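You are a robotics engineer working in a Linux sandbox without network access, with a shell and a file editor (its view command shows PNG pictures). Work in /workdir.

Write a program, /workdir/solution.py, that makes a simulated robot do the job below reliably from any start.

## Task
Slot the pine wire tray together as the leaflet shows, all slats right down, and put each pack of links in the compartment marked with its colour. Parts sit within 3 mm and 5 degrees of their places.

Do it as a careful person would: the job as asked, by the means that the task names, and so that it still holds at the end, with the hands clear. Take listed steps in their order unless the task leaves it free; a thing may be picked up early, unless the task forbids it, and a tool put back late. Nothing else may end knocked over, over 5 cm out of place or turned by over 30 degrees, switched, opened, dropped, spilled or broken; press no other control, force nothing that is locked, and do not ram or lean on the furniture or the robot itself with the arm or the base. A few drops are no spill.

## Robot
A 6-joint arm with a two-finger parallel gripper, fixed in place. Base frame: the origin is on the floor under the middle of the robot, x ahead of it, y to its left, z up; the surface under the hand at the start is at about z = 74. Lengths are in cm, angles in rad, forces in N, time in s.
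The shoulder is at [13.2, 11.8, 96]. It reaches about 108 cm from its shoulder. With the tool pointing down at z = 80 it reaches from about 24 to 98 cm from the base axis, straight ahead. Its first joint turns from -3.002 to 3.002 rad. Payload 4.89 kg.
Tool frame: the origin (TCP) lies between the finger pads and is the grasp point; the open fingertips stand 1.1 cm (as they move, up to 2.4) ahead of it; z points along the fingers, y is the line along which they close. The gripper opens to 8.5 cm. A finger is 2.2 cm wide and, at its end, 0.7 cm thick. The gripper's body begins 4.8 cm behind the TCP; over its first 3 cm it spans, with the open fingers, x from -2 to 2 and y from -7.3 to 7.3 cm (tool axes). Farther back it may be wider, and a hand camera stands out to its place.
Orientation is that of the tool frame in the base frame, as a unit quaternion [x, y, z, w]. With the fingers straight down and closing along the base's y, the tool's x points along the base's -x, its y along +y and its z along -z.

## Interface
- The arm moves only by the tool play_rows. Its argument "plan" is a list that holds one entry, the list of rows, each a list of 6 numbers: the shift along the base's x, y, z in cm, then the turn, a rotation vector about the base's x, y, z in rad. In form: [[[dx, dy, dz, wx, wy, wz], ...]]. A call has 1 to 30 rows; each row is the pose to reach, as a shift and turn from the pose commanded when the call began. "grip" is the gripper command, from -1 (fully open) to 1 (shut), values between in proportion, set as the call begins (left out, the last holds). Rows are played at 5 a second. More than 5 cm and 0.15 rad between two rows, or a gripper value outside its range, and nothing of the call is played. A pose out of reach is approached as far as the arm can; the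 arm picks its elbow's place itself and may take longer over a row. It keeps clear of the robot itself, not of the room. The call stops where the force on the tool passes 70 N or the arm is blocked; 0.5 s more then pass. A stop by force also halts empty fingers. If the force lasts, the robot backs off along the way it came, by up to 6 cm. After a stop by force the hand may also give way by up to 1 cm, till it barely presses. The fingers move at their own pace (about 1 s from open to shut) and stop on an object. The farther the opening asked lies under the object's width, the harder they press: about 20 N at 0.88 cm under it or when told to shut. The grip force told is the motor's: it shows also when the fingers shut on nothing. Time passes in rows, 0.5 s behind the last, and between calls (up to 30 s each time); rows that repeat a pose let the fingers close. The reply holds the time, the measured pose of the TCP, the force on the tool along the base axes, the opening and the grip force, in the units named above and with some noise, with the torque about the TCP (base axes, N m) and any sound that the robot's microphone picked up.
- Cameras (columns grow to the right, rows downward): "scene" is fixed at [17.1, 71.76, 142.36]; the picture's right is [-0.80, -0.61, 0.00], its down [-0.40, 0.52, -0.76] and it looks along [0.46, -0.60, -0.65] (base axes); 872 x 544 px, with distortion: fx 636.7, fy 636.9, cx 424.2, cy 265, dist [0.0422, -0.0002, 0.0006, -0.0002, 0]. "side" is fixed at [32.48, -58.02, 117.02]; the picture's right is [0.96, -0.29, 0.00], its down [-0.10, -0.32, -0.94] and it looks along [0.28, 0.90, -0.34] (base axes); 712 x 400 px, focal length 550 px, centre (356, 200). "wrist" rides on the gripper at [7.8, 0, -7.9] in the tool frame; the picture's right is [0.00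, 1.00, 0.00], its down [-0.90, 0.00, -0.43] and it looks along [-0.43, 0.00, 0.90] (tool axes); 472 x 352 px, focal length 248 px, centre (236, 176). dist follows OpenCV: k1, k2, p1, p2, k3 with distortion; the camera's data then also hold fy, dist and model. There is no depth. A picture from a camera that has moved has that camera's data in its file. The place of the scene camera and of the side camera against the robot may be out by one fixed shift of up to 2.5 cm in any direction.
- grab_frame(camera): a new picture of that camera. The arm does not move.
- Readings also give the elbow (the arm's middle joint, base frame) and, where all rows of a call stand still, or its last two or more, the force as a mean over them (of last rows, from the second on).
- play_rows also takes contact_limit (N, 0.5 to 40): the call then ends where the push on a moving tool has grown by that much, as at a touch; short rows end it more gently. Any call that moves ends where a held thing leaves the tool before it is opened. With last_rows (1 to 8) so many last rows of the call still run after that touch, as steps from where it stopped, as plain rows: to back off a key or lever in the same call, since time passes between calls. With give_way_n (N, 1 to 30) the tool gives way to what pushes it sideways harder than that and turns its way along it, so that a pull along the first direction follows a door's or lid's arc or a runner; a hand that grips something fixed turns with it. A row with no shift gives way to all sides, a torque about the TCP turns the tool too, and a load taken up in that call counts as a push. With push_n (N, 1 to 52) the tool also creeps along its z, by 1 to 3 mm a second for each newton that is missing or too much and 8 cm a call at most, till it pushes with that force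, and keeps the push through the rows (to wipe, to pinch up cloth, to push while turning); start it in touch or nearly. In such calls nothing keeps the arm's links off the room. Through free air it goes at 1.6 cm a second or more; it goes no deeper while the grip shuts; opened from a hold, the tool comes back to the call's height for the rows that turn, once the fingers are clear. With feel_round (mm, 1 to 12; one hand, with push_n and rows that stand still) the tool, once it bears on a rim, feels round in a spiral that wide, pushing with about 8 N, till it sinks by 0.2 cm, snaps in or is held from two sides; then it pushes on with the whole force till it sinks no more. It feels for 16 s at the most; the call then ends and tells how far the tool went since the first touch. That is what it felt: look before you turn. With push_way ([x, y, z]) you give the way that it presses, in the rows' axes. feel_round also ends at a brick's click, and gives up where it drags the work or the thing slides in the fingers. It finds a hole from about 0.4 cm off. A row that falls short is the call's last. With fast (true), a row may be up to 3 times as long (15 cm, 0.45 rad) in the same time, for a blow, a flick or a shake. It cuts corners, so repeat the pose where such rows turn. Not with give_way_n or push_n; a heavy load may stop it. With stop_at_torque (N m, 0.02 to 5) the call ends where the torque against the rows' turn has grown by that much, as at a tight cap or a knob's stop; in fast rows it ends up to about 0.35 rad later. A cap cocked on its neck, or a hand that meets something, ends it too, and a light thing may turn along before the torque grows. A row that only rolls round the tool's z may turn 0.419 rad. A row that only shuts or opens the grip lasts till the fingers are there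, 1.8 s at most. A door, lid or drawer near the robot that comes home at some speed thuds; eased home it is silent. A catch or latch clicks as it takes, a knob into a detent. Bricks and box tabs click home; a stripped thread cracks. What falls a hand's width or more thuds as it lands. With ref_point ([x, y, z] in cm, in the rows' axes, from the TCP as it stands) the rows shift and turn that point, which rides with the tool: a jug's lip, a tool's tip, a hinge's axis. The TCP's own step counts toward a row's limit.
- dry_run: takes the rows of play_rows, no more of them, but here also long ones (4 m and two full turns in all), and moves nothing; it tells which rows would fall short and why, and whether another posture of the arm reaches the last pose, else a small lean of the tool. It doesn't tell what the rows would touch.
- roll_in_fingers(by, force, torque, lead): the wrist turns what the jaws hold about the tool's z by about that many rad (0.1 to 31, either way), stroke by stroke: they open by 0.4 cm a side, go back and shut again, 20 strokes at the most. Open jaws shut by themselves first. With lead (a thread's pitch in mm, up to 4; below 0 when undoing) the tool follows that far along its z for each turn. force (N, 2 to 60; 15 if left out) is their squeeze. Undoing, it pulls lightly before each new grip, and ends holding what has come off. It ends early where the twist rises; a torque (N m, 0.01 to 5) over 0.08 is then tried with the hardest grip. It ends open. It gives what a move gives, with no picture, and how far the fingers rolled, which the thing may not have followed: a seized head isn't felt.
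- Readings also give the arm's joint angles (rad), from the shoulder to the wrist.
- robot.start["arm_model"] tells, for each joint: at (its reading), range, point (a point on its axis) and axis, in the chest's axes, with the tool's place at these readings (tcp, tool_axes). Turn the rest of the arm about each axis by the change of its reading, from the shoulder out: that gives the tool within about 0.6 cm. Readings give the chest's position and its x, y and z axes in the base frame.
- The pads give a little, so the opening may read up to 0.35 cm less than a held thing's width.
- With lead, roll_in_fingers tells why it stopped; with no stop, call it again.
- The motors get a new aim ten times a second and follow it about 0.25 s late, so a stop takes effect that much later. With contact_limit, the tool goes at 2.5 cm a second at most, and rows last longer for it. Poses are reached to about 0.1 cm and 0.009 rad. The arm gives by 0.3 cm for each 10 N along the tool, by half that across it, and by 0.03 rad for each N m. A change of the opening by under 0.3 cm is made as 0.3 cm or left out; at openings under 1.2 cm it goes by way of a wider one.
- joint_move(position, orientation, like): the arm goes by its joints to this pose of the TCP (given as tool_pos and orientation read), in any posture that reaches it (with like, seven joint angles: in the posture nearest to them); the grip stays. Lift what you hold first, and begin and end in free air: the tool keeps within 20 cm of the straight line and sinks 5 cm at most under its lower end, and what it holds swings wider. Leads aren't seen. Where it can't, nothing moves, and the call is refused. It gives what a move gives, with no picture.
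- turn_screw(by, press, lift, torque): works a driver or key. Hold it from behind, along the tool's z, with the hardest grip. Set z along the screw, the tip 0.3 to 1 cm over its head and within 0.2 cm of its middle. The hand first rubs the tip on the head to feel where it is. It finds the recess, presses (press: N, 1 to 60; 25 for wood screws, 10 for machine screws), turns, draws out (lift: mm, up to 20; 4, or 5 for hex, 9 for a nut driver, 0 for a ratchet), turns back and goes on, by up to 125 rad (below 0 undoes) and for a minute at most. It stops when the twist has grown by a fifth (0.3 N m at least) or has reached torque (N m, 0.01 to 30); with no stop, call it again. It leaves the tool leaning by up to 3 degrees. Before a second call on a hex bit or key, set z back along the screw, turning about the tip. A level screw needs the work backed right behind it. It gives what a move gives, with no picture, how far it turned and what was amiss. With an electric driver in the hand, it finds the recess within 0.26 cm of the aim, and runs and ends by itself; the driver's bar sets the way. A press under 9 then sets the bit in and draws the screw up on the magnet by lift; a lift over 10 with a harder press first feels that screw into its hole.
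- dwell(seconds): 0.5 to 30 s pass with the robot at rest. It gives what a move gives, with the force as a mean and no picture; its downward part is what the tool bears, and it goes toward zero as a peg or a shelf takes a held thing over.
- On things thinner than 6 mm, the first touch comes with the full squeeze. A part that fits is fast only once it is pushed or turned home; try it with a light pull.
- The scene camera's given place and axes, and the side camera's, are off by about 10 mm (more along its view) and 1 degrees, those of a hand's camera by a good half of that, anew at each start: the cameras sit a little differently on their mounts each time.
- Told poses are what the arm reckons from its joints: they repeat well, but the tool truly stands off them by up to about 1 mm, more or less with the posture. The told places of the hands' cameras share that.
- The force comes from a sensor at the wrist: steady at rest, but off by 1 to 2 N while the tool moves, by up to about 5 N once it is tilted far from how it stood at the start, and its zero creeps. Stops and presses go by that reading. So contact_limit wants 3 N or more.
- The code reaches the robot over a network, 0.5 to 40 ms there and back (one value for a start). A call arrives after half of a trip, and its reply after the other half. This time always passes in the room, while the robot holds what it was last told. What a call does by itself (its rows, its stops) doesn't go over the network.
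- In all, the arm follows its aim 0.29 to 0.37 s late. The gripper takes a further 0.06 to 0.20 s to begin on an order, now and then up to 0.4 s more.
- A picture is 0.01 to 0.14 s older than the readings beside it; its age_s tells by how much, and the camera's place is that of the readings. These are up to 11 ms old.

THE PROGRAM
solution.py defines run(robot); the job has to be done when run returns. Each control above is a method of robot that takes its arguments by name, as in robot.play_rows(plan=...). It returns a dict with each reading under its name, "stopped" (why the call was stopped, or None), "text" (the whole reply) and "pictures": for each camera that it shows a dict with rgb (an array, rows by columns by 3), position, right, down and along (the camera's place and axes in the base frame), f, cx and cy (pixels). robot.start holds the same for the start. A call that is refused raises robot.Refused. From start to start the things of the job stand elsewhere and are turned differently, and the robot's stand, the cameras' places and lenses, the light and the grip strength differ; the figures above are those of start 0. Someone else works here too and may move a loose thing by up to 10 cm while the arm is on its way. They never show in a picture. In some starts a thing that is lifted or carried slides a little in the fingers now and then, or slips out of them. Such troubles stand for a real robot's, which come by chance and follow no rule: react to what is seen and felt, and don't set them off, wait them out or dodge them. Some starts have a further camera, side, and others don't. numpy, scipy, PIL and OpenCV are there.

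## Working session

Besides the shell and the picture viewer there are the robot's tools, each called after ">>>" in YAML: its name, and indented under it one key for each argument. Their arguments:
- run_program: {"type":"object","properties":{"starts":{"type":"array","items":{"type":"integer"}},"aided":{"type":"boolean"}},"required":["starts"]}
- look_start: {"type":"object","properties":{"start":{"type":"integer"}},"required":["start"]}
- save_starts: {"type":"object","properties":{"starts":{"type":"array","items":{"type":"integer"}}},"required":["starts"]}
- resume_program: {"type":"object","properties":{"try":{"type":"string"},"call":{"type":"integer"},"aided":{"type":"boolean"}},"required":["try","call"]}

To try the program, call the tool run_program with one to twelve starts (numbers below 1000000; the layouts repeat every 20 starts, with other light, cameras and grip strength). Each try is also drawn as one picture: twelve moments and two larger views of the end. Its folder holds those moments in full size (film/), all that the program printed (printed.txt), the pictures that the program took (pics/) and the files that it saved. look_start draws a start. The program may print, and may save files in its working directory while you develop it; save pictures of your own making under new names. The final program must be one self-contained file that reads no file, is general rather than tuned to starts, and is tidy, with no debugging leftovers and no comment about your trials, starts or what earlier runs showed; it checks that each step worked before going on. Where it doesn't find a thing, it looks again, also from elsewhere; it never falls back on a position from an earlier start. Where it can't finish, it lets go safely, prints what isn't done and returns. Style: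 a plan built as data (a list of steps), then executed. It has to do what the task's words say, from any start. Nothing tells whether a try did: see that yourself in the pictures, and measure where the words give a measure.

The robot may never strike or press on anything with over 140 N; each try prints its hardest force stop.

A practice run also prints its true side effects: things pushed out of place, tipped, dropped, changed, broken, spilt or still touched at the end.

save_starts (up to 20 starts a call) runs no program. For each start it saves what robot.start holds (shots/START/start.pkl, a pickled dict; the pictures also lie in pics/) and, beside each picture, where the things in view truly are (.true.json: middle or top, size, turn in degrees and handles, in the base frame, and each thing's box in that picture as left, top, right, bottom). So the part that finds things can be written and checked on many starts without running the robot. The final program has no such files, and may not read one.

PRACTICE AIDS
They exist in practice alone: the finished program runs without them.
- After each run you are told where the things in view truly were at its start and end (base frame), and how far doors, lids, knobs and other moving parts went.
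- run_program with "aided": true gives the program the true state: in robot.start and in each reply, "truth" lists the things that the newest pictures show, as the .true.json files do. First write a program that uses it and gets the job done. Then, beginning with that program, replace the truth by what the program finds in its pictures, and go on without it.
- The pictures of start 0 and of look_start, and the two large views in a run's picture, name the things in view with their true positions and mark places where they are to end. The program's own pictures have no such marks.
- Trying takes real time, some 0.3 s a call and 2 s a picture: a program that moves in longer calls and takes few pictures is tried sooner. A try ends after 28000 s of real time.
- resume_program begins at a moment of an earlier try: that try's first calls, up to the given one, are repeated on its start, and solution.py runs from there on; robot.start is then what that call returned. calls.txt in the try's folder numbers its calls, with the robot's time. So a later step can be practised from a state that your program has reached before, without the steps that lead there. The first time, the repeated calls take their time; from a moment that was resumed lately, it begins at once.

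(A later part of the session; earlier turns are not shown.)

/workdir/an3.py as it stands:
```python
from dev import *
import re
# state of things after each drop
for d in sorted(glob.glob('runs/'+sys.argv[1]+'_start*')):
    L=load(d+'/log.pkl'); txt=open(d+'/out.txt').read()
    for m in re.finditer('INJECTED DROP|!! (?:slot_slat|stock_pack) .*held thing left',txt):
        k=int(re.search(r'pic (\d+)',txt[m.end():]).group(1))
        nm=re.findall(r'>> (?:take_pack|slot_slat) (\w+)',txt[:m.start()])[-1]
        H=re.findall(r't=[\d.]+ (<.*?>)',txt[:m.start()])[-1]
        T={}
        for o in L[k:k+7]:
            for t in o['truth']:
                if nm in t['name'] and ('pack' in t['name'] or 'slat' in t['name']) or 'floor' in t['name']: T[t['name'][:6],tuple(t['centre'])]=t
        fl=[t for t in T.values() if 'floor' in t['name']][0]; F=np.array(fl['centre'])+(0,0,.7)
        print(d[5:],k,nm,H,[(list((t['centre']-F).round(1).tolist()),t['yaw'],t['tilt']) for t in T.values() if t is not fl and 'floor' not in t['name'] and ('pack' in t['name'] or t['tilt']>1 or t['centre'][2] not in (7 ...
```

>>> run_program:
  starts: [0,8,2,13]
  aided: true

```text
start 0: the program ran to its end; ended at 369 s after 142 calls; force stops 0; side effects: none; picture: runs/016_start0/film.png
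truly, at the start (base frame, cm): long notched slat middle [64.5, 41.0, 77.9], turned 0.0 degrees; long notched slat middle [64.5, 45.5, 77.9], turned 0.0 degrees; long notched slat middle [64.5, 50.0, 77.9], turned 0.0 degrees; short notched slat middle [64.5, 3.0, 77.5], turned -90.0 degrees; short notched slat middle [64.5, -1.0, 77.5], turned -90.0 degrees; short notched slat middle [64.5, -5.0, 77.5], turned -90.0 degrees; short notched slat middle [64.5, -9.0, 77.5], turned -90.0 degrees; red link pack middle [52.5, 18.5, 76.1], turned 0.0 degrees; blue link pack middle [46.6, 30.6, 75.1], turned 89.0 degrees; black link pack middle [45.1, 23.2, 75.1], turned 71.0 degrees; green link pack middle [52.5, 8.5, 76.1], turned 0.0 degrees; white link pack middle [52.5, 28.5, 76.1], turned 0.0 degrees; yellow link pack middle [52.5, 13.5, 76.1], turned 0.0 degrees; white face plate middle [74.0, -49.5, 75.7], turned -90.0 degrees
truly, at the end (base frame, cm): long notched slat middle [65.4, 39.1, 76.7], turned 15.0 degrees; long notched slat middle [64.5, 45.5, 77.9], turned 0.0 degrees; long notched slat middle [64.5, 50.0, 77.9], turned 0.0 degrees; short notched slat middle [64.5, 3.0, 77.5], turned -90.0 degrees; short notched slat middle [64.5, -1.0, 77.5], turned -90.0 degrees; short notched slat middle [64.5, -5.0, 77.5], turned -90.0 degrees; short notched slat middle [64.5, -9.0, 77.5], turned -90.0 degrees; red link pack middle [52.5, 18.5, 76.1], turned 0.0 degrees; blue link pack middle [46.6, 30.6, 75.1], turned 89.0 degrees; black link pack middle [45.1, 23.2, 75.1], turned 71.0 degrees; green link pack middle [52.5, 8.5, 76.1], turned 0.0 degrees; white link pack middle [52.5, 28.5, 76.1], turned 0.0 degrees; yellow link pack middle [52.5, 13.5, 76.1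], turned 0.0 degrees; tray kit board middle [64.5, 21.0, 75.3], turned -90.0 degrees; grooved pine floor middle [68.0, 21.0, 75.7], turned -90.0 degrees; blue work t-shirt middle [97.3, 52.4, 79.0], its own corners (two of the hem, then the upper outer ends) [[107.2, 48.1, 74.6], [104.0, 50.0, 74.5], [107.0, 56.4, 77.4], [107.0, 55.0, 74.8]], the middle of its top edge [91.4, 54.6, 82.2], 12% lying open
far long slat: DROP
far long slat: there is no room for the fingers
Not done: far long slat; middle long slat; near long slat; left end short slat; right end short slat; left inner short slat; right inner short slat; stand clear
sim t 369.0 pics 63 real 732

start 8: the program ran to its end; ended at 596 s after 225 calls; force stops 0; side effects: none; picture: runs/016_start8/film.png
truly, at the start (base frame, cm): long notched slat middle [84.5, 46.0, 77.9], turned 0.0 degrees; long notched slat middle [84.5, 50.5, 77.9], turned 0.0 degrees; long notched slat middle [84.5, 55.0, 77.9], turned 0.0 degrees; short notched slat middle [84.5, 8.0, 77.5], turned -90.0 degrees; short notched slat middle [84.5, 4.0, 77.5], turned -90.0 degrees; short notched slat middle [84.5, 0.0, 77.5], turned -90.0 degrees; short notched slat middle [84.5, -4.0, 77.5], turned -90.0 degrees; red link pack middle [72.5, 23.5, 76.1], turned 0.0 degrees; blue link pack middle [70.5, 41.1, 76.1], turned 75.0 degrees; black link pack middle [72.5, 28.5, 76.1], turned 0.0 degrees; green link pack middle [72.5, 13.5, 76.1], turned 0.0 degrees; white link pack middle [72.5, 33.5, 76.1], turned 0.0 degrees; yellow link pack middle [65.1, 20.3, 75.1], turned -106.0 degrees
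truly, at the end (base frame, cm): long notched slat middle [95.3, 26.4, 78.5], turned 90.0 degrees; long notched slat middle [84.5, 50.5, 77.9], turned 0.0 degrees; long notched slat middle [84.5, 55.0, 77.9], turned 0.0 degrees; short notched slat middle [84.5, 8.0, 77.5], turned -90.0 degrees; short notched slat middle [84.5, 4.0, 77.5], turned -90.0 degrees; short notched slat middle [84.5, 0.0, 77.5], turned -90.0 degrees; short notched slat middle [84.5, -4.0, 77.5], turned -90.0 degrees; red link pack middle [72.5, 23.5, 76.1], turned 0.0 degrees; blue link pack middle [70.5, 41.1, 76.1], turned 75.0 degrees; black link pack middle [72.5, 28.5, 76.1], turned 0.0 degrees; green link pack middle [72.5, 13.5, 76.1], turned 0.0 degrees; white link pack middle [72.5, 33.5, 76.1], turned 0.0 degrees; yellow link pack middle [65.1, 20.3, 75.1], turned -106.0 degrees; grooved pine floor middle [87.9, 26.3, 75.7], turned -90.0 degrees; tray kit board middle [84.5, 26.0, 75.3], turned -90.0 degrees; wire tray leaflet middle [119.3, 15.4, 87.3], turned -94.0 degrees
far long slat: DROP
far long slat: the long slat is not right down
far long slat: the fingers did not close on it as they should
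Not done: far long slat; middle long slat; near long slat; left end short slat; right end short slat; left inner short slat; right inner short slat; stand clear
sim t 595.8 pics 73 real 950

start 2: the program ran to its end; ended at 565 s after 207 calls; force stops 0; side effects: none; picture: runs/016_start2/film.png
truly, at the start (base frame, cm): long notched slat middle [74.5, 51.0, 77.9], turned 0.0 degrees; long notched slat middle [74.5, 55.5, 77.9], turned 0.0 degrees; long notched slat middle [74.5, 60.0, 77.9], turned 0.0 degrees; short notched slat middle [74.5, 13.0, 77.5], turned -90.0 degrees; short notched slat middle [74.5, 9.0, 77.5], turned -90.0 degrees; short notched slat middle [74.5, 5.0, 77.5], turned -90.0 degrees; short notched slat middle [74.5, 1.0, 77.5], turned -90.0 degrees; red link pack middle [62.5, 28.5, 76.1], turned 0.0 degrees; blue link pack middle [63.2, 45.6, 76.1], turned 129.0 degrees; black link pack middle [55.6, 35.4, 75.1], turned -91.0 degrees; green link pack middle [62.5, 18.5, 76.1], turned 0.0 degrees; white link pack middle [62.5, 38.5, 76.1], turned 0.0 degrees; yellow link pack middle [62.5, 23.5, 76.1], turned 0.0 degrees
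truly, at the end (base frame, cm): long notched slat middle [68.2, 31.0, 76.4], turned -90.0 degrees; long notched slat middle [74.5, 55.5, 77.9], turned 0.0 degrees; long notched slat middle [74.5, 60.0, 77.9], turned 0.0 degrees; short notched slat middle [74.5, 13.0, 77.5], turned -90.0 degrees; short notched slat middle [74.5, 9.0, 77.5], turned -90.0 degrees; short notched slat middle [74.5, 5.0, 77.5], turned -90.0 degrees; short notched slat middle [74.5, 1.0, 77.5], turned -90.0 degrees; red link pack middle [62.5, 28.5, 76.1], turned 0.0 degrees; blue link pack middle [63.2, 45.6, 76.1], turned 129.0 degrees; black link pack middle [55.6, 35.4, 75.1], turned -91.0 degrees; green link pack middle [62.5, 18.5, 76.1], turned 0.0 degrees; white link pack middle [62.5, 38.5, 76.1], turned 0.0 degrees; yellow link pack middle [62.5, 23.5, 76.1], turned 0.0 degrees; grooved pine floor middle [78.0, 31.0, 75.7], turned -90.0 degrees; tray kit board middle [74.5, 31.0, 75.3], turned -90.0 degrees; wire tray leaflet middle [106.9, 19.5, 87.3], turned -90.0 degrees
far long slat: DROP
far long slat: there is no room for the fingers
Not done: far long slat; middle long slat; near long slat; left end short slat; right end short slat; left inner short slat; right inner short slat; stand clear
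sim t 565.4 pics 80 real 989

start 13: the program ran to its end; ended at 642 s after 233 calls; force stops 0; side effects: none; picture: runs/016_start13/film.png
truly, at the start (base frame, cm): long notched slat middle [74.5, 36.0, 77.9], turned 0.0 degrees; long notched slat middle [74.5, 40.5, 77.9], turned 0.0 degrees; long notched slat middle [74.5, 45.0, 77.9], turned 0.0 degrees; short notched slat middle [74.5, -2.0, 77.5], turned -90.0 degrees; short notched slat middle [74.5, -6.0, 77.5], turned -90.0 degrees; short notched slat middle [74.5, -10.0, 77.5], turned -90.0 degrees; short notched slat middle [74.5, -14.0, 77.5], turned -90.0 degrees; red link pack middle [62.5, 13.5, 76.1], turned 0.0 degrees; blue link pack middle [64.7, 30.7, 76.1], turned -89.0 degrees; black link pack middle [62.5, 18.5, 76.1], turned 0.0 degrees; green link pack middle [55.5, 4.0, 75.1], turned -68.0 degrees; white link pack middle [62.5, 23.5, 76.1], turned 0.0 degrees; yellow link pack middle [62.5, 8.5, 76.1], turned 0.0 degrees
truly, at the end (base frame, cm): long notched slat middle [74.5, -12.5, 77.7], turned 0.0 degrees; long notched slat middle [74.5, 40.5, 77.9], turned 0.0 degrees; long notched slat middle [74.5, 45.0, 77.9], turned 0.0 degrees; short notched slat middle [74.5, -2.0, 77.5], turned -90.0 degrees; short notched slat middle [74.5, -6.0, 77.5], turned -90.0 degrees; short notched slat middle [74.5, -10.0, 77.5], turned -90.0 degrees; short notched slat middle [74.6, -14.1, 77.5], turned -90.0 degrees; red link pack middle [62.5, 13.5, 76.1], turned 0.0 degrees; blue link pack middle [64.7, 30.7, 76.1], turned -89.0 degrees; black link pack middle [62.5, 18.5, 76.1], turned 0.0 degrees; green link pack middle [55.5, 4.0, 75.1], turned -68.0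 degrees; white link pack middle [62.5, 23.5, 76.1], turned 0.0 degrees; yellow link pack middle [62.5, 8.5, 76.1], turned 0.0 degrees; grooved pine floor middle [78.0, 16.0, 75.7], turned -90.0 degrees; tray kit board middle [74.5, 16.0, 75.3], turned -90.0 degrees; white face plate middle [84.0, -54.5, 75.7], turned -90.0 degrees
far long slat: DROP
far long slat: there is no room for the fingers
far long slat: the fingers did not close on it as they should
Not done: far long slat; middle long slat; near long slat; left end short slat; right end short slat; left inner short slat; right inner short slat; stand clear
sim t 641.7 pics 80 real 1157
```

```bash
cd /workdir && python an3.py 016
```

```text
016_start0 15 long <69.19 31.22 89.90|42.3 -0.0 0.1> [([-2.6, 18.1, 0.3], 15.0, 99)]
016_start13 15 long <81.83 20.57 89.92|-66.0 0.1 -0.2> [([5.0, 9.9, 0.3], -52.0, 90)]
016_start2 15 long <84.18 30.67 89.78|-86.8 0.2 0.2> [([1.6, 2.0, 0.3], -74.0, 90)]
016_start8 15 long <91.65 28.80 89.88|69.4 -20.0 -0.1> [([2.7, 7.6, 2.9], 55.0, 0)]
```

```bash
cd /workdir && cat > lg.sh <<'EOF'
#!/bin/bash
# lg.sh RUN PATTERN N [occurrence]
awk -v p="$2" -v k="${4:-1}" '$0~p{c++} c>=k{print}' runs/$1/out.txt | grep -v "'grip': -1.0\|fit_edges\|fit_pack\|>> choose\|>> approach\|>> pick\|>> find_stray\|= find_stray\|>> over_seat\|   packs\|   standing\|>> free_place\|carry_over\|>> locate_stray\|>> close_on\|^!! \|= set_down\|>> set_down" | awk '/ pic /{l=$0; next} l{print l; l=""} {print}' | sed 's/^ *//; s/M\[.*\] w/w/; s/the force on the tool.*//; s/notched slat //; s/wrist TRUTH//' | cut -c1-150 | head -$3
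EOF
chmod +x lg.sh; ./lg.sh 016_start2 INJECTED 62; echo ======; ./lg.sh 016_start8 ">> gauge_slat" 22
```

```text
INJECTED DROP
PRINT slot in the far long slat: DROP
>> survey
#47 t=102.4 <84.18 30.68 94.77|-86.8 0.2 0.2> F[-0.3, -0.5, -0.6] w0.0 {} 
#61 pic 21  long [74.5, 55.5, 77.9] yaw 0.0 tilt 0 inhand [  2.59   0.56 -22.37]
strays ['(long slat <79.28 33.00 76.65|-75.0 -0.1 86.8>)'] 
>> slot_slat long slat <7.60 0.00 2.10|90.0 0.0 0.0>
>> stand_up long slat <79.28 33.00 76.65|-75.0 -0.1 86.8>
#71 pic 26  long [79.6, 33.0, 76.7] yaw -74.0 tilt 90 inhand [  4.62  -6.21 -19.96]
= locate_stray <79.48 32.84 76.66|-73.7 -0.2 86.9>
= choose_grasp (0.04 ((25.40 0.60 5.80) <0.00 -0.00 -1.71|0.0 0.0 90.0> 5.80 7.20 <0.00 0.00 0.30|0.0 0.0 90.0>) <79.57 32.87 78.37|-73.7 -0.2 -3.1> N
#72 t=180.5 <79.78 32.94 87.28|-73.8 -0.4 -2.8> F[0.6, 0.2, 0.7] w7.24 {'grip': -0.69} 
#73 t=182.2 <79.79 32.95 82.85|-73.8 -0.4 -2.8> F[0.4, 0.1, 0.3] w7.24 {} 
#74 t=184.6 <79.64 32.91 79.10|-73.8 -0.4 -2.8> F[0.1, 0.2, 0.7] w7.24 {'cont': 6} 
#75 t=186.6 <79.66 32.93 78.06|-73.8 -0.4 -2.8> F[0.4, 0.4, 1.0] w7.24 {'cont': 4} 
#76 t=187.7 <79.65 32.92 78.34|-73.8 -0.4 -2.8> F[0.2, -0.2, -0.4] w7.24 {} 
#77 t=190.0 <79.66 32.92 78.44|-73.8 -0.1 -3.0> F[0.3, -0.2, -0.2] w5.81 {'grip': 1.0} 
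#78 t=191.6 <79.65 32.89 81.39|-73.8 -0.1 -3.0> F[0.4, 0.2, -0.8] w5.81 {} 
>> lay_over_edge long slat
#79 t=193.5 <79.63 32.87 85.04|-73.8 -0.1 -3.0> F[0.8, -0.8, -0.8] w5.81 {} 
#80 t=198.5 <64.84 11.66 85.00|-85.4 -0.1 -1.1> F[0.3, 0.0, -0.4] w5.81 {} 
#81 t=201.4 <58.75 2.94 84.98|-90.0 0.0 0.2> F[0.9, 0.3, -0.1] w5.81 {} 
#82 t=204.5 <58.76 2.95 79.47|-90.0 0.0 0.2> F[-0.2, 0.1, 0.2] w5.81 {'cont': 6} 
#83 t=207.6 <58.80 2.96 77.11|-90.0 0.0 0.2> F[0.4, -0.2, 0.8] w5.81 {'cont': 6} STOP 3: 
>> release 7.20
#84 t=209.7 <58.80 2.95 77.11|-90.0 0.0 0.2> F[0.3, -0.1, 0.6] w7.21 {'grip': -0.69} 
#85 t=211.3 <58.73 2.94 81.55|-90.0 0.0 0.2> F[0.2, 0.3, -0.5] w7.21 {} 
= lay_over_edge (<57.88 2.95 74.85|90.1 0.0 0.0> <58.78 2.95 75.15|-89.9 0.0 90.0>)
#86 t=212.8 <58.74 2.95 87.26|-90.0 0.0 0.2> F[0.2, 0.5, -0.5] w7.21 {} 
#96 pic 31  short [74.5, 9.0, 77.5] yaw -90.0 tilt 0 inhand [ -1.02   6.67 -17.69]
= locate_stray <58.76 2.94 75.24|-89.8 0.3 87.9>
>> scoop long slat <57.88 2.95 74.85|90.1 0.0 0.0>
#97 t=247.1 <57.55 4.38 89.60|37.7 -0.0 -31.9> F[0.7, 0.8, 0.1] w2.24 {'grip': 0.48} 
#98 t=250.0 <53.32 3.00 87.23|90.1 -0.1 -45.1> F[0.4, -1.1, -1.3] w2.24 {'grip': 0.48} 
#99 t=254.8 <53.35 2.97 77.55|90.1 -0.1 -45.1> F[-0.2, -0.8, -1.2] w2.24 {'cont': 6} 
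#100 t=256.0 <53.33 2.98 76.95|90.1 -0.1 -45.1> F[0.3, -0.9, -1.3] w2.24 {'cont': 6} 
#101 t=258.3 <55.34 2.99 76.97|90.1 -0.1 -45.1> F[0.2, -0.8, -1.2] w2.24 {'cont': 6} 
#102 t=261.3 <57.03 2.96 81.05|90.1 -0.0 -45.0> F[-0.2, -0.9, -1.6] w2.24 {} 
#103 t=263.6 <57.03 2.96 81.05|90.1 -0.0 -45.0> F[0.0, -0.7, -1.7] w0.59 {'grip': 1.0} 
= free_place <66.32 30.97 77.75|90.1 0.0 0.0>
#104 t=267.3 <57.06 2.98 90.43|90.1 -0.0 -45.0> F[0.3, -0.7, -2.6] w0.59 {} 
#105 t=272.4 <65.18 27.61 90.41|90.0 -0.2 -5.5> F[0.1, 0.0, -0.7] w0.59 {} 
#106 t=274.1 <66.27 30.97 90.39|90.0 -0.2 0.1> F[0.3, 0.1, -0.2] w0.59 {} 
#107 t=277.1 <66.30 30.98 85.02|90.0 -0.2 0.1> F[0.9, 0.2, 0.4] w0.59 {'cont': 6} 
#108 t=280.2 <66.35 30.98 82.78|90.0 -0.2 0.0> F[0.2, 0.1, 0.9] w0.59 {'cont': 6} STOP 3: 
>> release 1.80
#109 t=282.2 <66.35 30.98 82.78|90.0 -0.2 0.0> F[0.1, -0.1, 0.9] w1.78 {'grip': 0.58} 
#110 t=283.9 <66.34 30.98 87.30|90.0 -0.2 0.0> F[0.7, 0.3, 0.3] w1.78 {} 
>> survey
#111 t=285.5 <66.32 30.97 94.74|90.0 -0.2 0.0> F[0.2, 0.4, -0.2] w1.78 {} 
#125 pic 38  long [74.5, 55.5, 77.9] yaw 0.0 tilt 0 inhand [  2.65   0.49 -22.32]
strays ['(long slat <68.00 31.08 76.52|90.1 0.8 56.1>)'] 
>> stand_up long slat <68.00 31.08 76.52|90.1 0.8 56.1>
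#135 pic 43  long [68.2, 31.0, 76.4] yaw -90.0 tilt 65 inhand [  5.13  -8.82 -20.04]
= locate_stray <68.05 30.88 76.16|90.1 0.8 65.9>
= choose_grasp (2.17 ((25.40 0.60 5.80) <0.00 -0.00 -1.71|0.0 0.0 90.0> 5.80 7.20 <0.00 0.00 0.30|0.0 0.0 90.0>) <67.36 30.90 77.72|90.1 0.8 -24.1> No
PRINT slot in the far long slat: there is no room for the fingers
>> survey
#149 pic 50  long [74.5, 55.5, 77.9] yaw 0.0 tilt 0 inhand [  2.6    0.4  -22.34]
strays ['(long slat <67.96 31.05 76.56|90.5 0.9 54.6>)'] 
>> slot_slat long slat <7.60 0.00 2.10|90.0 0.0 0.0>
>> stand_up long slat <67.96 31.05 76.56|90.5 0.9 54.6>
======
>> gauge_slat long slat <7.60 0.00 2.10|90.0 0.0 0.0>
#109 pic 35  long [94.3, 25.3, 88.0] yaw 90.0 tilt 0 inhand [ 1.    0.02 -2.39]
= over_seat <94.64 23.58 80.44|90.4 -20.0 -0.0>
#110 t=280.1 <94.67 23.57 84.22|90.2 -19.9 0.3> F[0.4, -0.4, -0.1] w0.59 {'cont': 6} 
#111 t=283.3 <94.66 23.60 81.23|90.3 -20.0 0.2> F[0.5, -0.1, 1.1] w0.59 {'cont': 6} STOP 3: 
#112 t=284.4 <94.67 23.59 81.74|90.3 -20.0 0.2> F[0.8, -0.6, -1.1] w0.59 {} 
#113 pic 36  long [94.6, 25.4, 79.8] yaw 90.0 tilt 0 inhand [ 1.04  0.05 -2.44]
= over_seat <95.58 24.55 80.43|90.4 -20.0 -0.0>
#114 t=286.1 <95.57 24.58 81.57|90.3 -20.0 0.2> F[0.0, -0.9, -0.6] w0.59 {} 
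#115 t=288.1 <95.62 24.49 80.78|90.2 -20.9 0.1> F[1.1, 0.0, 0.8] w0.59 {'cont': 8} STOP : 
#116 t=293.0 <95.65 24.49 80.78|90.1 -20.9 -0.0> F[-0.7, 0.2, 7.3] w0.59 {'push': 8} 
#117 t=297.9 <95.69 24.53 80.78|90.2 -20.9 0.0> F[-0.9, 0.1, 8.0] w0.59 {'push': 8} 
#118 t=302.8 <95.72 24.61 80.40|90.4 -20.6 -0.3> F[1.8, 1.7, 8.2] w0.59 {'push': 8} 
>> release 1.60
#119 t=305.6 <95.72 24.61 80.40|90.4 -20.6 -0.3> F[0.4, -0.3, -0.2] w1.61 {'grip': 0.62} 
#120 t=307.3 <95.69 22.99 84.08|90.3 -21.0 -0.1> F[0.1, -0.8, -0.7] w1.61 {} 
#121 t=309.4 <95.69 22.99 84.08|90.3 -21.0 -0.1> F[0.2, -0.6, -0.3] w0.0 {'grip': 1.0} 
>> feel_height 3.50 15
#122 t=311.3 <95.77 22.97 83.88|90.2 -20.8 0.0> F[0.5, -0.8, 1.4] w0.0 {'cont': 15} STOP : 
#123 t=312.4 <95.61 22.99 84.09|90.2 -20.8 0.0> F[0.2, 0.0, -0.7] w0.0 {} 
= feel_height 81.23
>> feel_height 3.50 30
```

```bash
cd /workdir && ./lg.sh 016_start8 ">> stand_up" 12 2; echo; ./lg.sh 016_start8 ">> locate_slat" 5 2; echo =====; ./lg.sh 016_start13 "= lay_over_edge" 200 | grep -v "^#.* t=.*{}\|>> survey\|slot_slat" | head -48;  echo =====; ./lg.sh 016_start0 ">> stand_up" 4
```

```text
>> stand_up long slat <96.89 26.20 78.67|-92.1 -3.6 20.0>
#151 pic 48  long [95.7, 26.4, 78.5] yaw 90.0 tilt 0 inhand [ -1.16   6.74 -20.13]
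= locate_stray <95.91 26.57 79.99|-89.2 1.6 18.3>
= choose_grasp (0.00 ((25.40 0.60 5.80) <0.00 0.00 -2.00|0.0 0.0 0.0> 0.60 3.00 <0.00 0.00 2.90|0.0 0.0 0.0>) <95.28 26.51 81.89|-89.2 1.6 18.3> None)
#152 t=400.3 <93.79 26.36 87.36|-89.2 1.3 18.1> F[-0.4, 0.3, -0.8] w3.01 {'grip': 0.29} 
#153 t=401.6 <93.84 26.30 86.10|-89.2 1.3 18.1> F[-0.4, 0.6, -1.1] w3.01 {} 
#154 t=404.0 <95.03 26.43 82.49|-89.2 1.3 18.1> F[-0.2, 0.9, -1.3] w3.01 {'cont': 6} 
#155 t=405.9 <95.03 26.42 81.74|-89.2 1.3 18.1> F[-0.3, 0.6, -0.9] w3.01 {'cont': 4} 
#156 t=408.2 <94.92 26.42 81.77|-89.3 1.4 17.1> F[-2.3, 0.7, 0.0] w0.91 {'grip': 1.0} 
>> release 3.00
#157 t=410.3 <95.08 26.49 81.72|-89.3 1.5 18.2> F[0.0, 0.4, -1.0] w2.97 {'grip': 0.29} 
#158 t=412.0 <93.64 26.32 86.03|-89.3 1.5 18.2> F[-0.5, 0.2, -1.3] w2.97 {} 

>> locate_slat long slat
#99 pic 34  long [86.6, 42.0, 77.9] yaw 0.0 tilt 0 inhand [  1.18   0.47 -10.96]
= locate_slat <86.45 42.06 77.88|0.4 0.0 0.0>
= choose_grasp (0.22 ((25.40 0.60 5.80) <0.73 0.00 -2.39|0.0 20.0 0.0> 0.60 1.80 <0.00 0.00 2.90|0.0 0.0 0.0>) <84.95 42.05 79.88|0.4 -20.0 0.0> <7.60
#100 t=257.6 <83.39 42.09 87.39|0.2 -20.0 0.1> F[-0.2, 0.9, -1.4] w1.75 {'grip': 0.58} 
=====
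= lay_over_edge (<57.90 -11.99 74.96|90.0 0.0 0.0> <58.80 -11.99 75.26|90.0 0.0 -90.0>)
#96 pic 31  long [58.8, -12.1, 75.3] yaw 90.0 tilt 90 inhand [  4.88  -9.01 -20.  ]
= locate_stray <58.84 -12.01 75.26|-89.6 0.6 88.1>
>> scoop long slat <57.90 -11.99 74.96|90.0 0.0 0.0>
#97 t=241.2 <53.32 -11.95 87.36|89.8 0.0 -44.8> F[1.2, 0.6, 1.3] w2.2 {'grip': 0.48} 
#98 t=246.0 <53.31 -11.98 77.66|89.8 0.0 -44.8> F[2.0, 1.0, 1.7] w2.2 {'cont': 6} 
#99 t=247.2 <53.29 -11.99 77.06|89.8 0.0 -44.8> F[1.7, 1.1, 2.1] w2.2 {'cont': 6} 
#100 t=249.5 <55.35 -11.94 77.07|89.8 0.0 -44.8> F[1.3, 1.0, 1.7] w2.2 {'cont': 6} 
#102 t=254.6 <56.99 -11.98 81.14|89.9 0.0 -45.3> F[1.3, 1.5, 1.4] w0.6 {'grip': 1.0} 
= free_place <74.40 -11.99 77.86|-0.0 0.0 0.0>
#107 t=272.7 <74.39 -12.01 85.14|0.1 -0.2 0.2> F[0.8, 0.4, 0.1] w0.6 {'cont': 6} 
#108 t=275.7 <74.40 -12.01 82.93|0.1 -0.1 0.1> F[0.3, 0.3, 0.7] w0.6 {'cont': 6} STOP 3: 
>> release 1.80
#109 t=277.8 <74.40 -12.01 82.93|0.1 -0.1 0.1> F[0.1, 0.2, 0.6] w1.8 {'grip': 0.58} 
#125 pic 38  long [74.5, 40.5, 77.9] yaw 0.0 tilt 0 inhand [  2.56   0.53 -22.4 ]
strays ['(long slat <74.29 -12.66 77.74|0.0 -0.3 28.3>)'] 
>> stand_up long slat <74.29 -12.66 77.74|0.0 -0.3 28.3>
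#135 pic 43  short [74.5, -2.0, 77.5] yaw -90.0 tilt 0 inhand [  5.23   1.73 -20.26]
= locate_stray <74.40 -12.65 77.78|0.0 -0.4 26.5>
= choose_grasp (3.55 ((25.40 0.60 5.80) <0.00 0.00 -2.00|0.0 0.0 0.0> 0.60 1.80 <0.00 0.00 2.90|0.0 0.0 0.0>) <74.39 -13.55 79.57|0.0 -0.4 26.5> None)
PRINT slot in the far long slat: there is no room for the fingers
#149 pic 50  long [74.5, 40.5, 77.9] yaw 0.0 tilt 0 inhand [  2.54   0.5  -22.41]
strays ['(long slat <74.31 -12.82 77.69|0.6 -0.2 33.7>)'] 
>> stand_up long slat <74.31 -12.82 77.69|0.6 -0.2 33.7>
#159 pic 55  short [74.5, -2.0, 77.5] yaw -90.0 tilt 0 inhand [  5.26   1.75 -20.19]
= locate_stray <74.54 -12.93 77.25|0.4 1.0 35.3>
= choose_grasp (0.00 ((25.40 0.60 5.80) <0.00 0.00 -2.00|0.0 0.0 0.0> 0.60 3.00 <0.00 0.00 2.90|0.0 0.0 0.0>) <74.58 -14.08 78.88|0.4 1.0 35.3> None)
#160 t=431.0 <74.61 -16.69 87.35|0.6 1.0 35.1> F[1.7, 1.0, 0.2] w3.04 {'grip': 0.29} 
#162 t=435.1 <74.53 -14.47 79.50|0.6 1.0 35.0> F[1.7, 0.5, 0.5] w3.04 {'cont': 6} 
#163 t=436.5 <74.57 -14.39 79.12|0.6 1.0 35.0> F[1.6, 1.2, 0.6] w3.04 {'cont': 4} STOP : 
#164 t=443.0 <74.61 -14.49 79.35|0.5 0.9 33.4> F[0.3, -0.2, 6.0] w2.56 {'grip': 1.0} 
>> release 3.00
#165 t=445.6 <74.64 -14.49 79.42|0.5 1.2 32.2> F[1.4, 0.3, 0.2] w2.96 {'grip': 0.29} 
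PRINT slot in the far long slat: the fingers did not close on it as they should
#182 pic 62  long [74.5, 40.5, 77.9] yaw 0.0 tilt 0 inhand [  2.52   0.52 -22.4 ]
strays ['(long slat <74.56 -12.86 77.58|0.6 -0.1 34.8>)'] 
>> stand_up long slat <74.56 -12.86 77.58|0.6 -0.1 34.8>
#192 pic 67  short [74.5, -2.0, 77.5] yaw -90.0 tilt 0 inhand [  5.01   1.9  -20.01]
= locate_stray <74.63 -12.94 77.33|0.4 0.8 35.4>
= choose_grasp (0.00 ((25.40 0.60 5.80) <0.00 0.00 -2.00|0.0 0.0 0.0> 0.60 3.00 <0.00 0.00 2.90|0.0 0.0 0.0>) <74.66 -14.10 78.96|0.4 0.8 35.4> None)
#193 t=528.0 <74.69 -16.67 87.31|0.3 0.5 35.2> F[2.0, 0.3, 0.5] w3.08 {'grip': 0.29} 
#195 t=532.0 <74.68 -14.46 79.50|0.3 0.5 35.2> F[2.1, 0.0, 1.2] w3.08 {'cont': 6} 
#196 t=533.5 <74.67 -14.42 79.12|0.3 0.5 35.2> F[1.9, 2.2, 1.3] w3.08 {'cont': 4} STOP : 
#197 t=539.9 <74.73 -14.52 79.38|0.2 0.5 33.6> F[0.7, 1.7, 6.0] w2.56 {'grip': 1.0} 
>> release 3.00
#198 t=542.6 <74.73 -14.53 79.39|0.2 0.7 32.5> F[1.3, 1.1, 0.1] w3.0 {'grip': 0.29} 
PRINT slot in the far long slat: the fingers did not close on it as they should
#215 pic 74  long [74.5, 40.5, 77.9] yaw 0.0 tilt 0 inhand [  2.44   0.48 -22.44]
=====
>> stand_up long slat <65.46 39.22 76.46|15.3 -4.1 -95.5>
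#70 pic 26  long [64.5, 45.5, 77.9] yaw 0.0 tilt 0 inhand [  5.74  -2.59 -18.57]
= locate_stray <65.45 39.17 76.26|15.3 -4.9 -93.6>
= choose_grasp (0.66 ((25.40 0.60 5.80) <2.00 0.00 -1.71|0.0 0.0 -90.0> 5.80 6.50 <0.00 0.00 0.30|0.0 0.0 -90.0>) <63.36 38.71 77.78|15.3 -4.9 -3.6> N
```

```bash
cd /workdir && ls && wc -l src/* && cat build.sh && cat src/a_geom.py src/b_arm.py
```

```text
M.pkl
S.pkl
aided2.py
an1.py
an2.py
an3.py
base.py
build.sh
cal0.npy
cal0.py
dev.py
e_pack_old.py
exp1.py
exp2.py
exp3.py
exp4.py
exp_head.py
lg.sh
ll.py
mk_setup.py
mont.py
o1.txt
o2.txt
pics
rect.py
runs
shots
show.py
solution.py
src
src_old
start0
sub.py
t1.py
t10.py
t11.py
t12.py
t13.py
t14.py
t15.py
t2.py
t3.py
t4.py
t5.py
t6.py
t7.py
t8.py
t9.py
v
  139 src/a_geom.py
  137 src/b_arm.py
  182 src/c_view.py
  172 src/d_find.py
  109 src/e_pack.py
  226 src/f_bench.py
  433 src/g_job.py
   63 src/z_devtail.py
 1461 total
#!/bin/bash
cd /workdir
if [ "$1" = final ]; then cat src/[a-y]_*.py > solution.py; else cat src/[a-z]_*.py > solution.py; fi
python -c "import solution" && wc -l solution.py
"""Slot the pine wire tray together and stock it with the six packs of links.

Lengths are in cm, angles in rad and forces in N.  A pose is a 4 x 4 matrix in the base frame.
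A slat or pack has its origin in its middle, x along its length and z up.  The tray has its
origin in the middle of the floor plate's top and y along the grooves.  The hand has its origin
at the TCP, y along the closing line and z from the fingertips towards the wrist.
"""
from collections import namedtuple
from contextlib import suppress
from functools import cache, cached_property
from itertools import product

import cv2
import numpy as np
from numpy.linalg import inv, norm
from scipy.ndimage import gaussian_filter, gaussian_filter1d, map_coordinates
from scipy.optimize import least_squares
from scipy.spatial.transform import Rotation
from scipy.stats.qmc import Halton

DEG = np.pi / 180

# ---------------------------------------------------------------------------------- the kit

TABLE_HEIGHT = 74.0                     # as told; a first guess for the measured height
BOARD = (33.0, 70.0, 1.0)
PLATE = (18.4, 26.6, 1.4)
DOTS = list(product((-3.8, 3.8), (-7.6, 0.0, 7.6)))
DOT_RADIUS = 2.4
WALL_HEIGHT = 5.0                       # top of a seated slat over the plate
SLAT_THICKNESS = 0.6
NOTCH_MOUTH = 1.04
HOLDER = (1.8, 2.3, 1.6)
PACK = PACK_LENGTH, PACK_WIDTH, PACK_HEIGHT = 5.8, 2.6, 2.25    # a hexagonal bundle on a flat
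UPENDED_PACK = (PACK_WIDTH, PACK_WIDTH, PACK_LENGTH)
LINK_ROWS = 0.33                        # spacing of the rows of links in a pack

# notches, holders and grips are places along a slat; notch_side is 1 for notches in its top edge
# and -1 for its bottom edge; travel is how far it slots in.  One that has slid in the fingers by
# more than most_slide is taken anew: held off its middle, a slat tips as it slides.
SlatKind = namedtuple('SlatKind', 'name count size notches notch_side holders grips travel most_slide')
LONG = SlatKind('long slat', count=3, size=(25.4, SLAT_THICKNESS, 5.8), notches=(-11.4, -3.8, 3.8, 11.4),
                notch_side=1, holders=(-8, 8), grips=(0, -1.5), travel=0.8, most_slide=1.2)
SHORT = SlatKind('short slat', count=4, size=(17.8, SLAT_THICKNESS, 5.0), notches=(-7.6, 0, 7.6),
                 notch_side=-1, holders=(-3.8, 3.8), grips=(-1.9, -3.8), travel=5.0, most_slide=0.35)


# --------------------------------------------------------------------------------- geometry

def pose(x=0.0, y=0.0, z=0.0, yaw=0.0, pitch=0.0, roll=0.0):
    matrix = np.eye(4)
    matrix[:3, :3] = Rotation.from_euler('ZYX', (yaw, pitch, roll)).as_matrix()
    matrix[:3, 3] = x, y, z
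    return matrix


def coords(matrix):
    """The inverse of pose(): x, y, z, yaw, pitch and roll."""
    return np.r_[matrix[:3, 3], Rotation.from_matrix(matrix[:3, :3]).as_euler('ZYX')]


def raised(matrix, by):
    return pose(z=by) @ matrix


def at_height(matrix, z):
    return raised(matrix, z - matrix[2, 3])


def carried(matrix, points):
    return np.asarray(points) @ matrix[:3, :3].T + matrix[:3, 3]


def unit(vectors):
    return vectors / (norm(vectors, axis=-1, keepdims=True) + 1e-12)


def spread(low, high, gap):
    return np.linspace(low, high, int(np.ceil((high - low) / gap)) + 1)


HALF_TURN = pose(yaw=np.pi)


class Solid(namedtuple('Solid', 'pose normals halves')):
    """A convex body: all that lies between some pairs of parallel faces."""

    def distance(self, points):
        """How far the points lie outside (a lower bound); negative inside."""
        return (abs(carried(inv(self.pose), points) @ self.normals.T) - self.halves).max(-1)

    @property
    def top(self):
        """The height of a box's highest corner."""
        return self.pose[2, 3] + abs(self.pose[2, :3]) @ self.halves

    def lies_under(self, where):
        return self.distance(at_height(where, self.pose[2, 3])[:3, 3]) < 0

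    def grown(self, margin):
        return self._replace(halves=self.halves + margin)

    def hides(self, eye, points):
        """Whether the body stands between the eye and each point."""
        back = inv(self.pose)
        start = carried(back, eye) @ self.normals.T
        run = carried(back, points) @ self.normals.T - start + 1e-9
        ends = np.array([(-self.halves - start) / run, (self.halves - start) / run])
        enter, leave = ends.min(0).max(-1), ends.max(0).min(-1)
        return (enter < leave) & (leave > 0) & ((1 - enter) * norm(points - eye, axis=-1) > 0.4)


def box(middle, size):
    return Solid(middle, np.eye(3), np.array(size) / 2)


def pack_solid(middle):
    normals = [(1, 0, 0)] + [(0, np.sin(a), np.cos(a)) for a in (-60 * DEG, 0, 60 * DEG)]
    return Solid(middle, np.array(normals), np.array([PACK_LENGTH] + 3 * [PACK_HEIGHT]) / 2)


def corners(size):
    return np.array(list(product((-0.5, 0.5), repeat=3))) * size


def box_points(low, high, gap):
    """Points all over the faces of a box."""
    points = np.array(list(product(*(spread(a, b, gap) for a, b in zip(low, high)))))
    return points[(np.isclose(points, low) | np.isclose(points, high)).any(1)]


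def solid_points(size, gap):
    return box_points(-np.array(size) / 2, np.array(size) / 2, gap)


def clearance(points, solids):
    return min(solid.distance(points).min() for solid in solids)


# ------------------------------------------------------------------------- the hand and arm

FULLY_OPEN = 8.5
DOWN = [0, 0, -1]
MOST_YAW = 135 * DEG                    # keeps the last joint inside its range
MOST_TILT = 50 * DEG
LEAST_STRETCH, MOST_STRETCH = 0.2, 0.985    # of the arm's full length
PLAY = np.repeat((0.08, 0.007), 3)      # how far the joints' play lets the hand stand off its aim
TOOL_IN_HAND = Rotation.from_quat([0, 1, 0, 0])


class Setback(Exception):
    """A part of a step did not work; the step may be tried again."""


def grip_for(opening):
    return 1 - 2 * float(opening) / FULLY_OPEN


def tip_depth(opening):
    """How far the fingertips stand ahead of the TCP; they swing forward as they close."""
    return np.sqrt(5.75 ** 2 - (opening / 2 - 0.57) ** 2) - 3.3


@cache
def hand_points(opening):
    """Points over the fingertips, fingers, knuckles, palm and camera."""
    pad, tip = opening / 2, -tip_depth(opening)
    half = np.concatenate([box_points((-1.1, pad, tip), (1.1, pad + 0.75, tip + 0.6), 0.4),
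                           box_points((-1.1, pad, tip + 0.6), (1.1, pad + 1.4, tip + 4.05), 0.5),
                           box_points((-1.35, pad, tip + 4.05), (1.35, pad + 3.2, 4.8), 0.55),
                           box_points((-2, 0, 4.8), (2, 7.3, 7.8), 1),
                           box_points((-10.5, 0, 7), (-6, 2.2, 10), 1)])
    return np.concatenate([half, half * (1, -1, 1)])


def hand_blockers(hand, opening):
    """Boxes that cover the fingers and the palm in the pictures of the hand's camera."""
    tip = -tip_depth(opening)
    fingers = [box(hand @ pose(0, side * (opening / 2 + 0.95), tip + 2), (2.8, 1.7, 4.6)) for side in (-1, 1)]
    return fingers + [box(hand @ pose(z=tip + 7), (4.2, 16, 6))]


def hand_pose(reading):
    hand = pose(*reading['tool_pos'])
    hand[:3, :3] = (Rotation.from_quat(reading['orientation']) * TOOL_IN_HAND.inv()).as_matrix()
    return hand


class Arm:
    """Moves the hand to poses in the base frame, and knows how far it reaches."""

    def __init__(self, robot):
        self.robot = robot
        self.reading = robot.start
        self.aim = self.hand
        model = robot.start['arm_model']
        joints, axis = np.array(model['point']), np.array(model['axis'][1])
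        self.foot = joints[0] + robot.start['chest position']
        self.length = sum(norm(np.cross(joints[b] - joints[a], axis)) for a, b in ((1, 3), (3, 4)))
        self.sideways = (joints[5] - joints[0]) @ axis
        self.wrist_length = abs((joints[6] - joints[5]) @ model['axis'][5])
        self.tool_length = abs((model['tcp'] - joints[5]) @ model['axis'][6])

    @property
    def hand(self):
        return hand_pose(self.reading)

    @property
    def opening(self):
        return self.reading['grip_width']

    def stretch(self, hand):
        """The share of the arm's full length that a pose of the hand takes."""
        wrist = hand[:3, 3] + self.tool_length * hand[:3, 2] - self.foot
        heading = np.arctan2(wrist[1], wrist[0]) - np.arcsin(min(self.sideways / norm(wrist[:2]), 1))
        axis = np.array([-np.sin(heading), np.cos(heading), 0])
        return norm(wrist - self.sideways * axis - self.wrist_length * unit(np.cross(axis, hand[:3, 2]))) / self.length

    def can_take(self, hand):
        """Whether a pose keeps the wrist in its range and away from the robot itself."""
        return abs(coords(hand)[3]) < MOST_YAW and hand[2, 2] > np.cos(MOST_TILT) and self.stretch(hand) > LEAST_STRETCH

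    def within_reach(self, hand):
        """The pose, drawn in towards the robot as far as the arm needs."""
        while self.stretch(hand) > MOST_STRETCH:
            hand = pose(*(0.1 * unit(self.foot[:2] - hand[:2, 3]))) @ hand
        return hand

    def play(self, path, **options):
        """Go through some poses, one a row.  Tells why it stopped short, if it did."""
        for first in range(0, len(path), 22):
            part = path[first:first + 22]
            shifts = [(step - self.aim)[:3, 3] for step in part]
            turns = Rotation.from_matrix([(step @ inv(self.aim))[:3, :3] for step in part]).as_rotvec()
            try:
                self.reading = self.robot.play_rows(plan=[np.c_[shifts, turns].tolist()], **options)
            except self.robot.Refused as refusal:
                raise Setback(f'a move was refused: {refusal}') from refusal
            if self.reading['stopped']:
                self.aim = self.hand
                return self.reading['stopped']
            self.aim = part[-1]
        return None

    def line(self, target, pace, rest):
        """The poses straight to a target at pace cm a row, and some rows of rest there."""
        start, way = coords(self.aim), coords(target) - coords(self.aim)
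        count = int(max(norm(way[:3]) / pace, abs(way[3:]).sum() / min(0.045 * pace, 0.13))) + 1
        return [pose(*(start + way * k / count)) for k in range(1, count + 1)] + rest * [target]

    def move(self, target, pace=3.0, rest=1, **options):
        """Move where nothing should be in the way."""
        stopped = self.play(self.line(target, pace, rest), **options)
        if stopped:
            raise Setback(f'a move was cut short ({stopped})')
        off = coords(self.hand) - coords(self.aim)
        self.aim = pose(*(coords(self.hand) - np.clip(off, -PLAY, PLAY)))

    def lower(self, by, force, pace=0.25):
        """Go straight down, at most till the hand pushes with a force; the height that it gets to."""
        start = self.aim
        if self.play(self.line(raised(start, -by), pace, 2), contact_limit=force):
            self.aim = at_height(start, self.aim[2, 3])
        return self.hand[2, 3]

    def stir(self, radius, force):
        """Circle round while pushing down with a force; the height that the hand gets to."""
        radii = np.interp(range(1, 22), (0, 3, 17, 20), (0, radius, radius, 0))
        path = [pose(r * np.cos(k * 30 * DEG), r * np.sin(k * 30 * DEG)) @ self.aim for k, r in enumerate(radii)]
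        self.play(path, push_n=force, push_way=DOWN)
        return self.hand[2, 3]

    def grip(self, opening):
        self.play(5 * [self.aim], grip=grip_for(opening))
```

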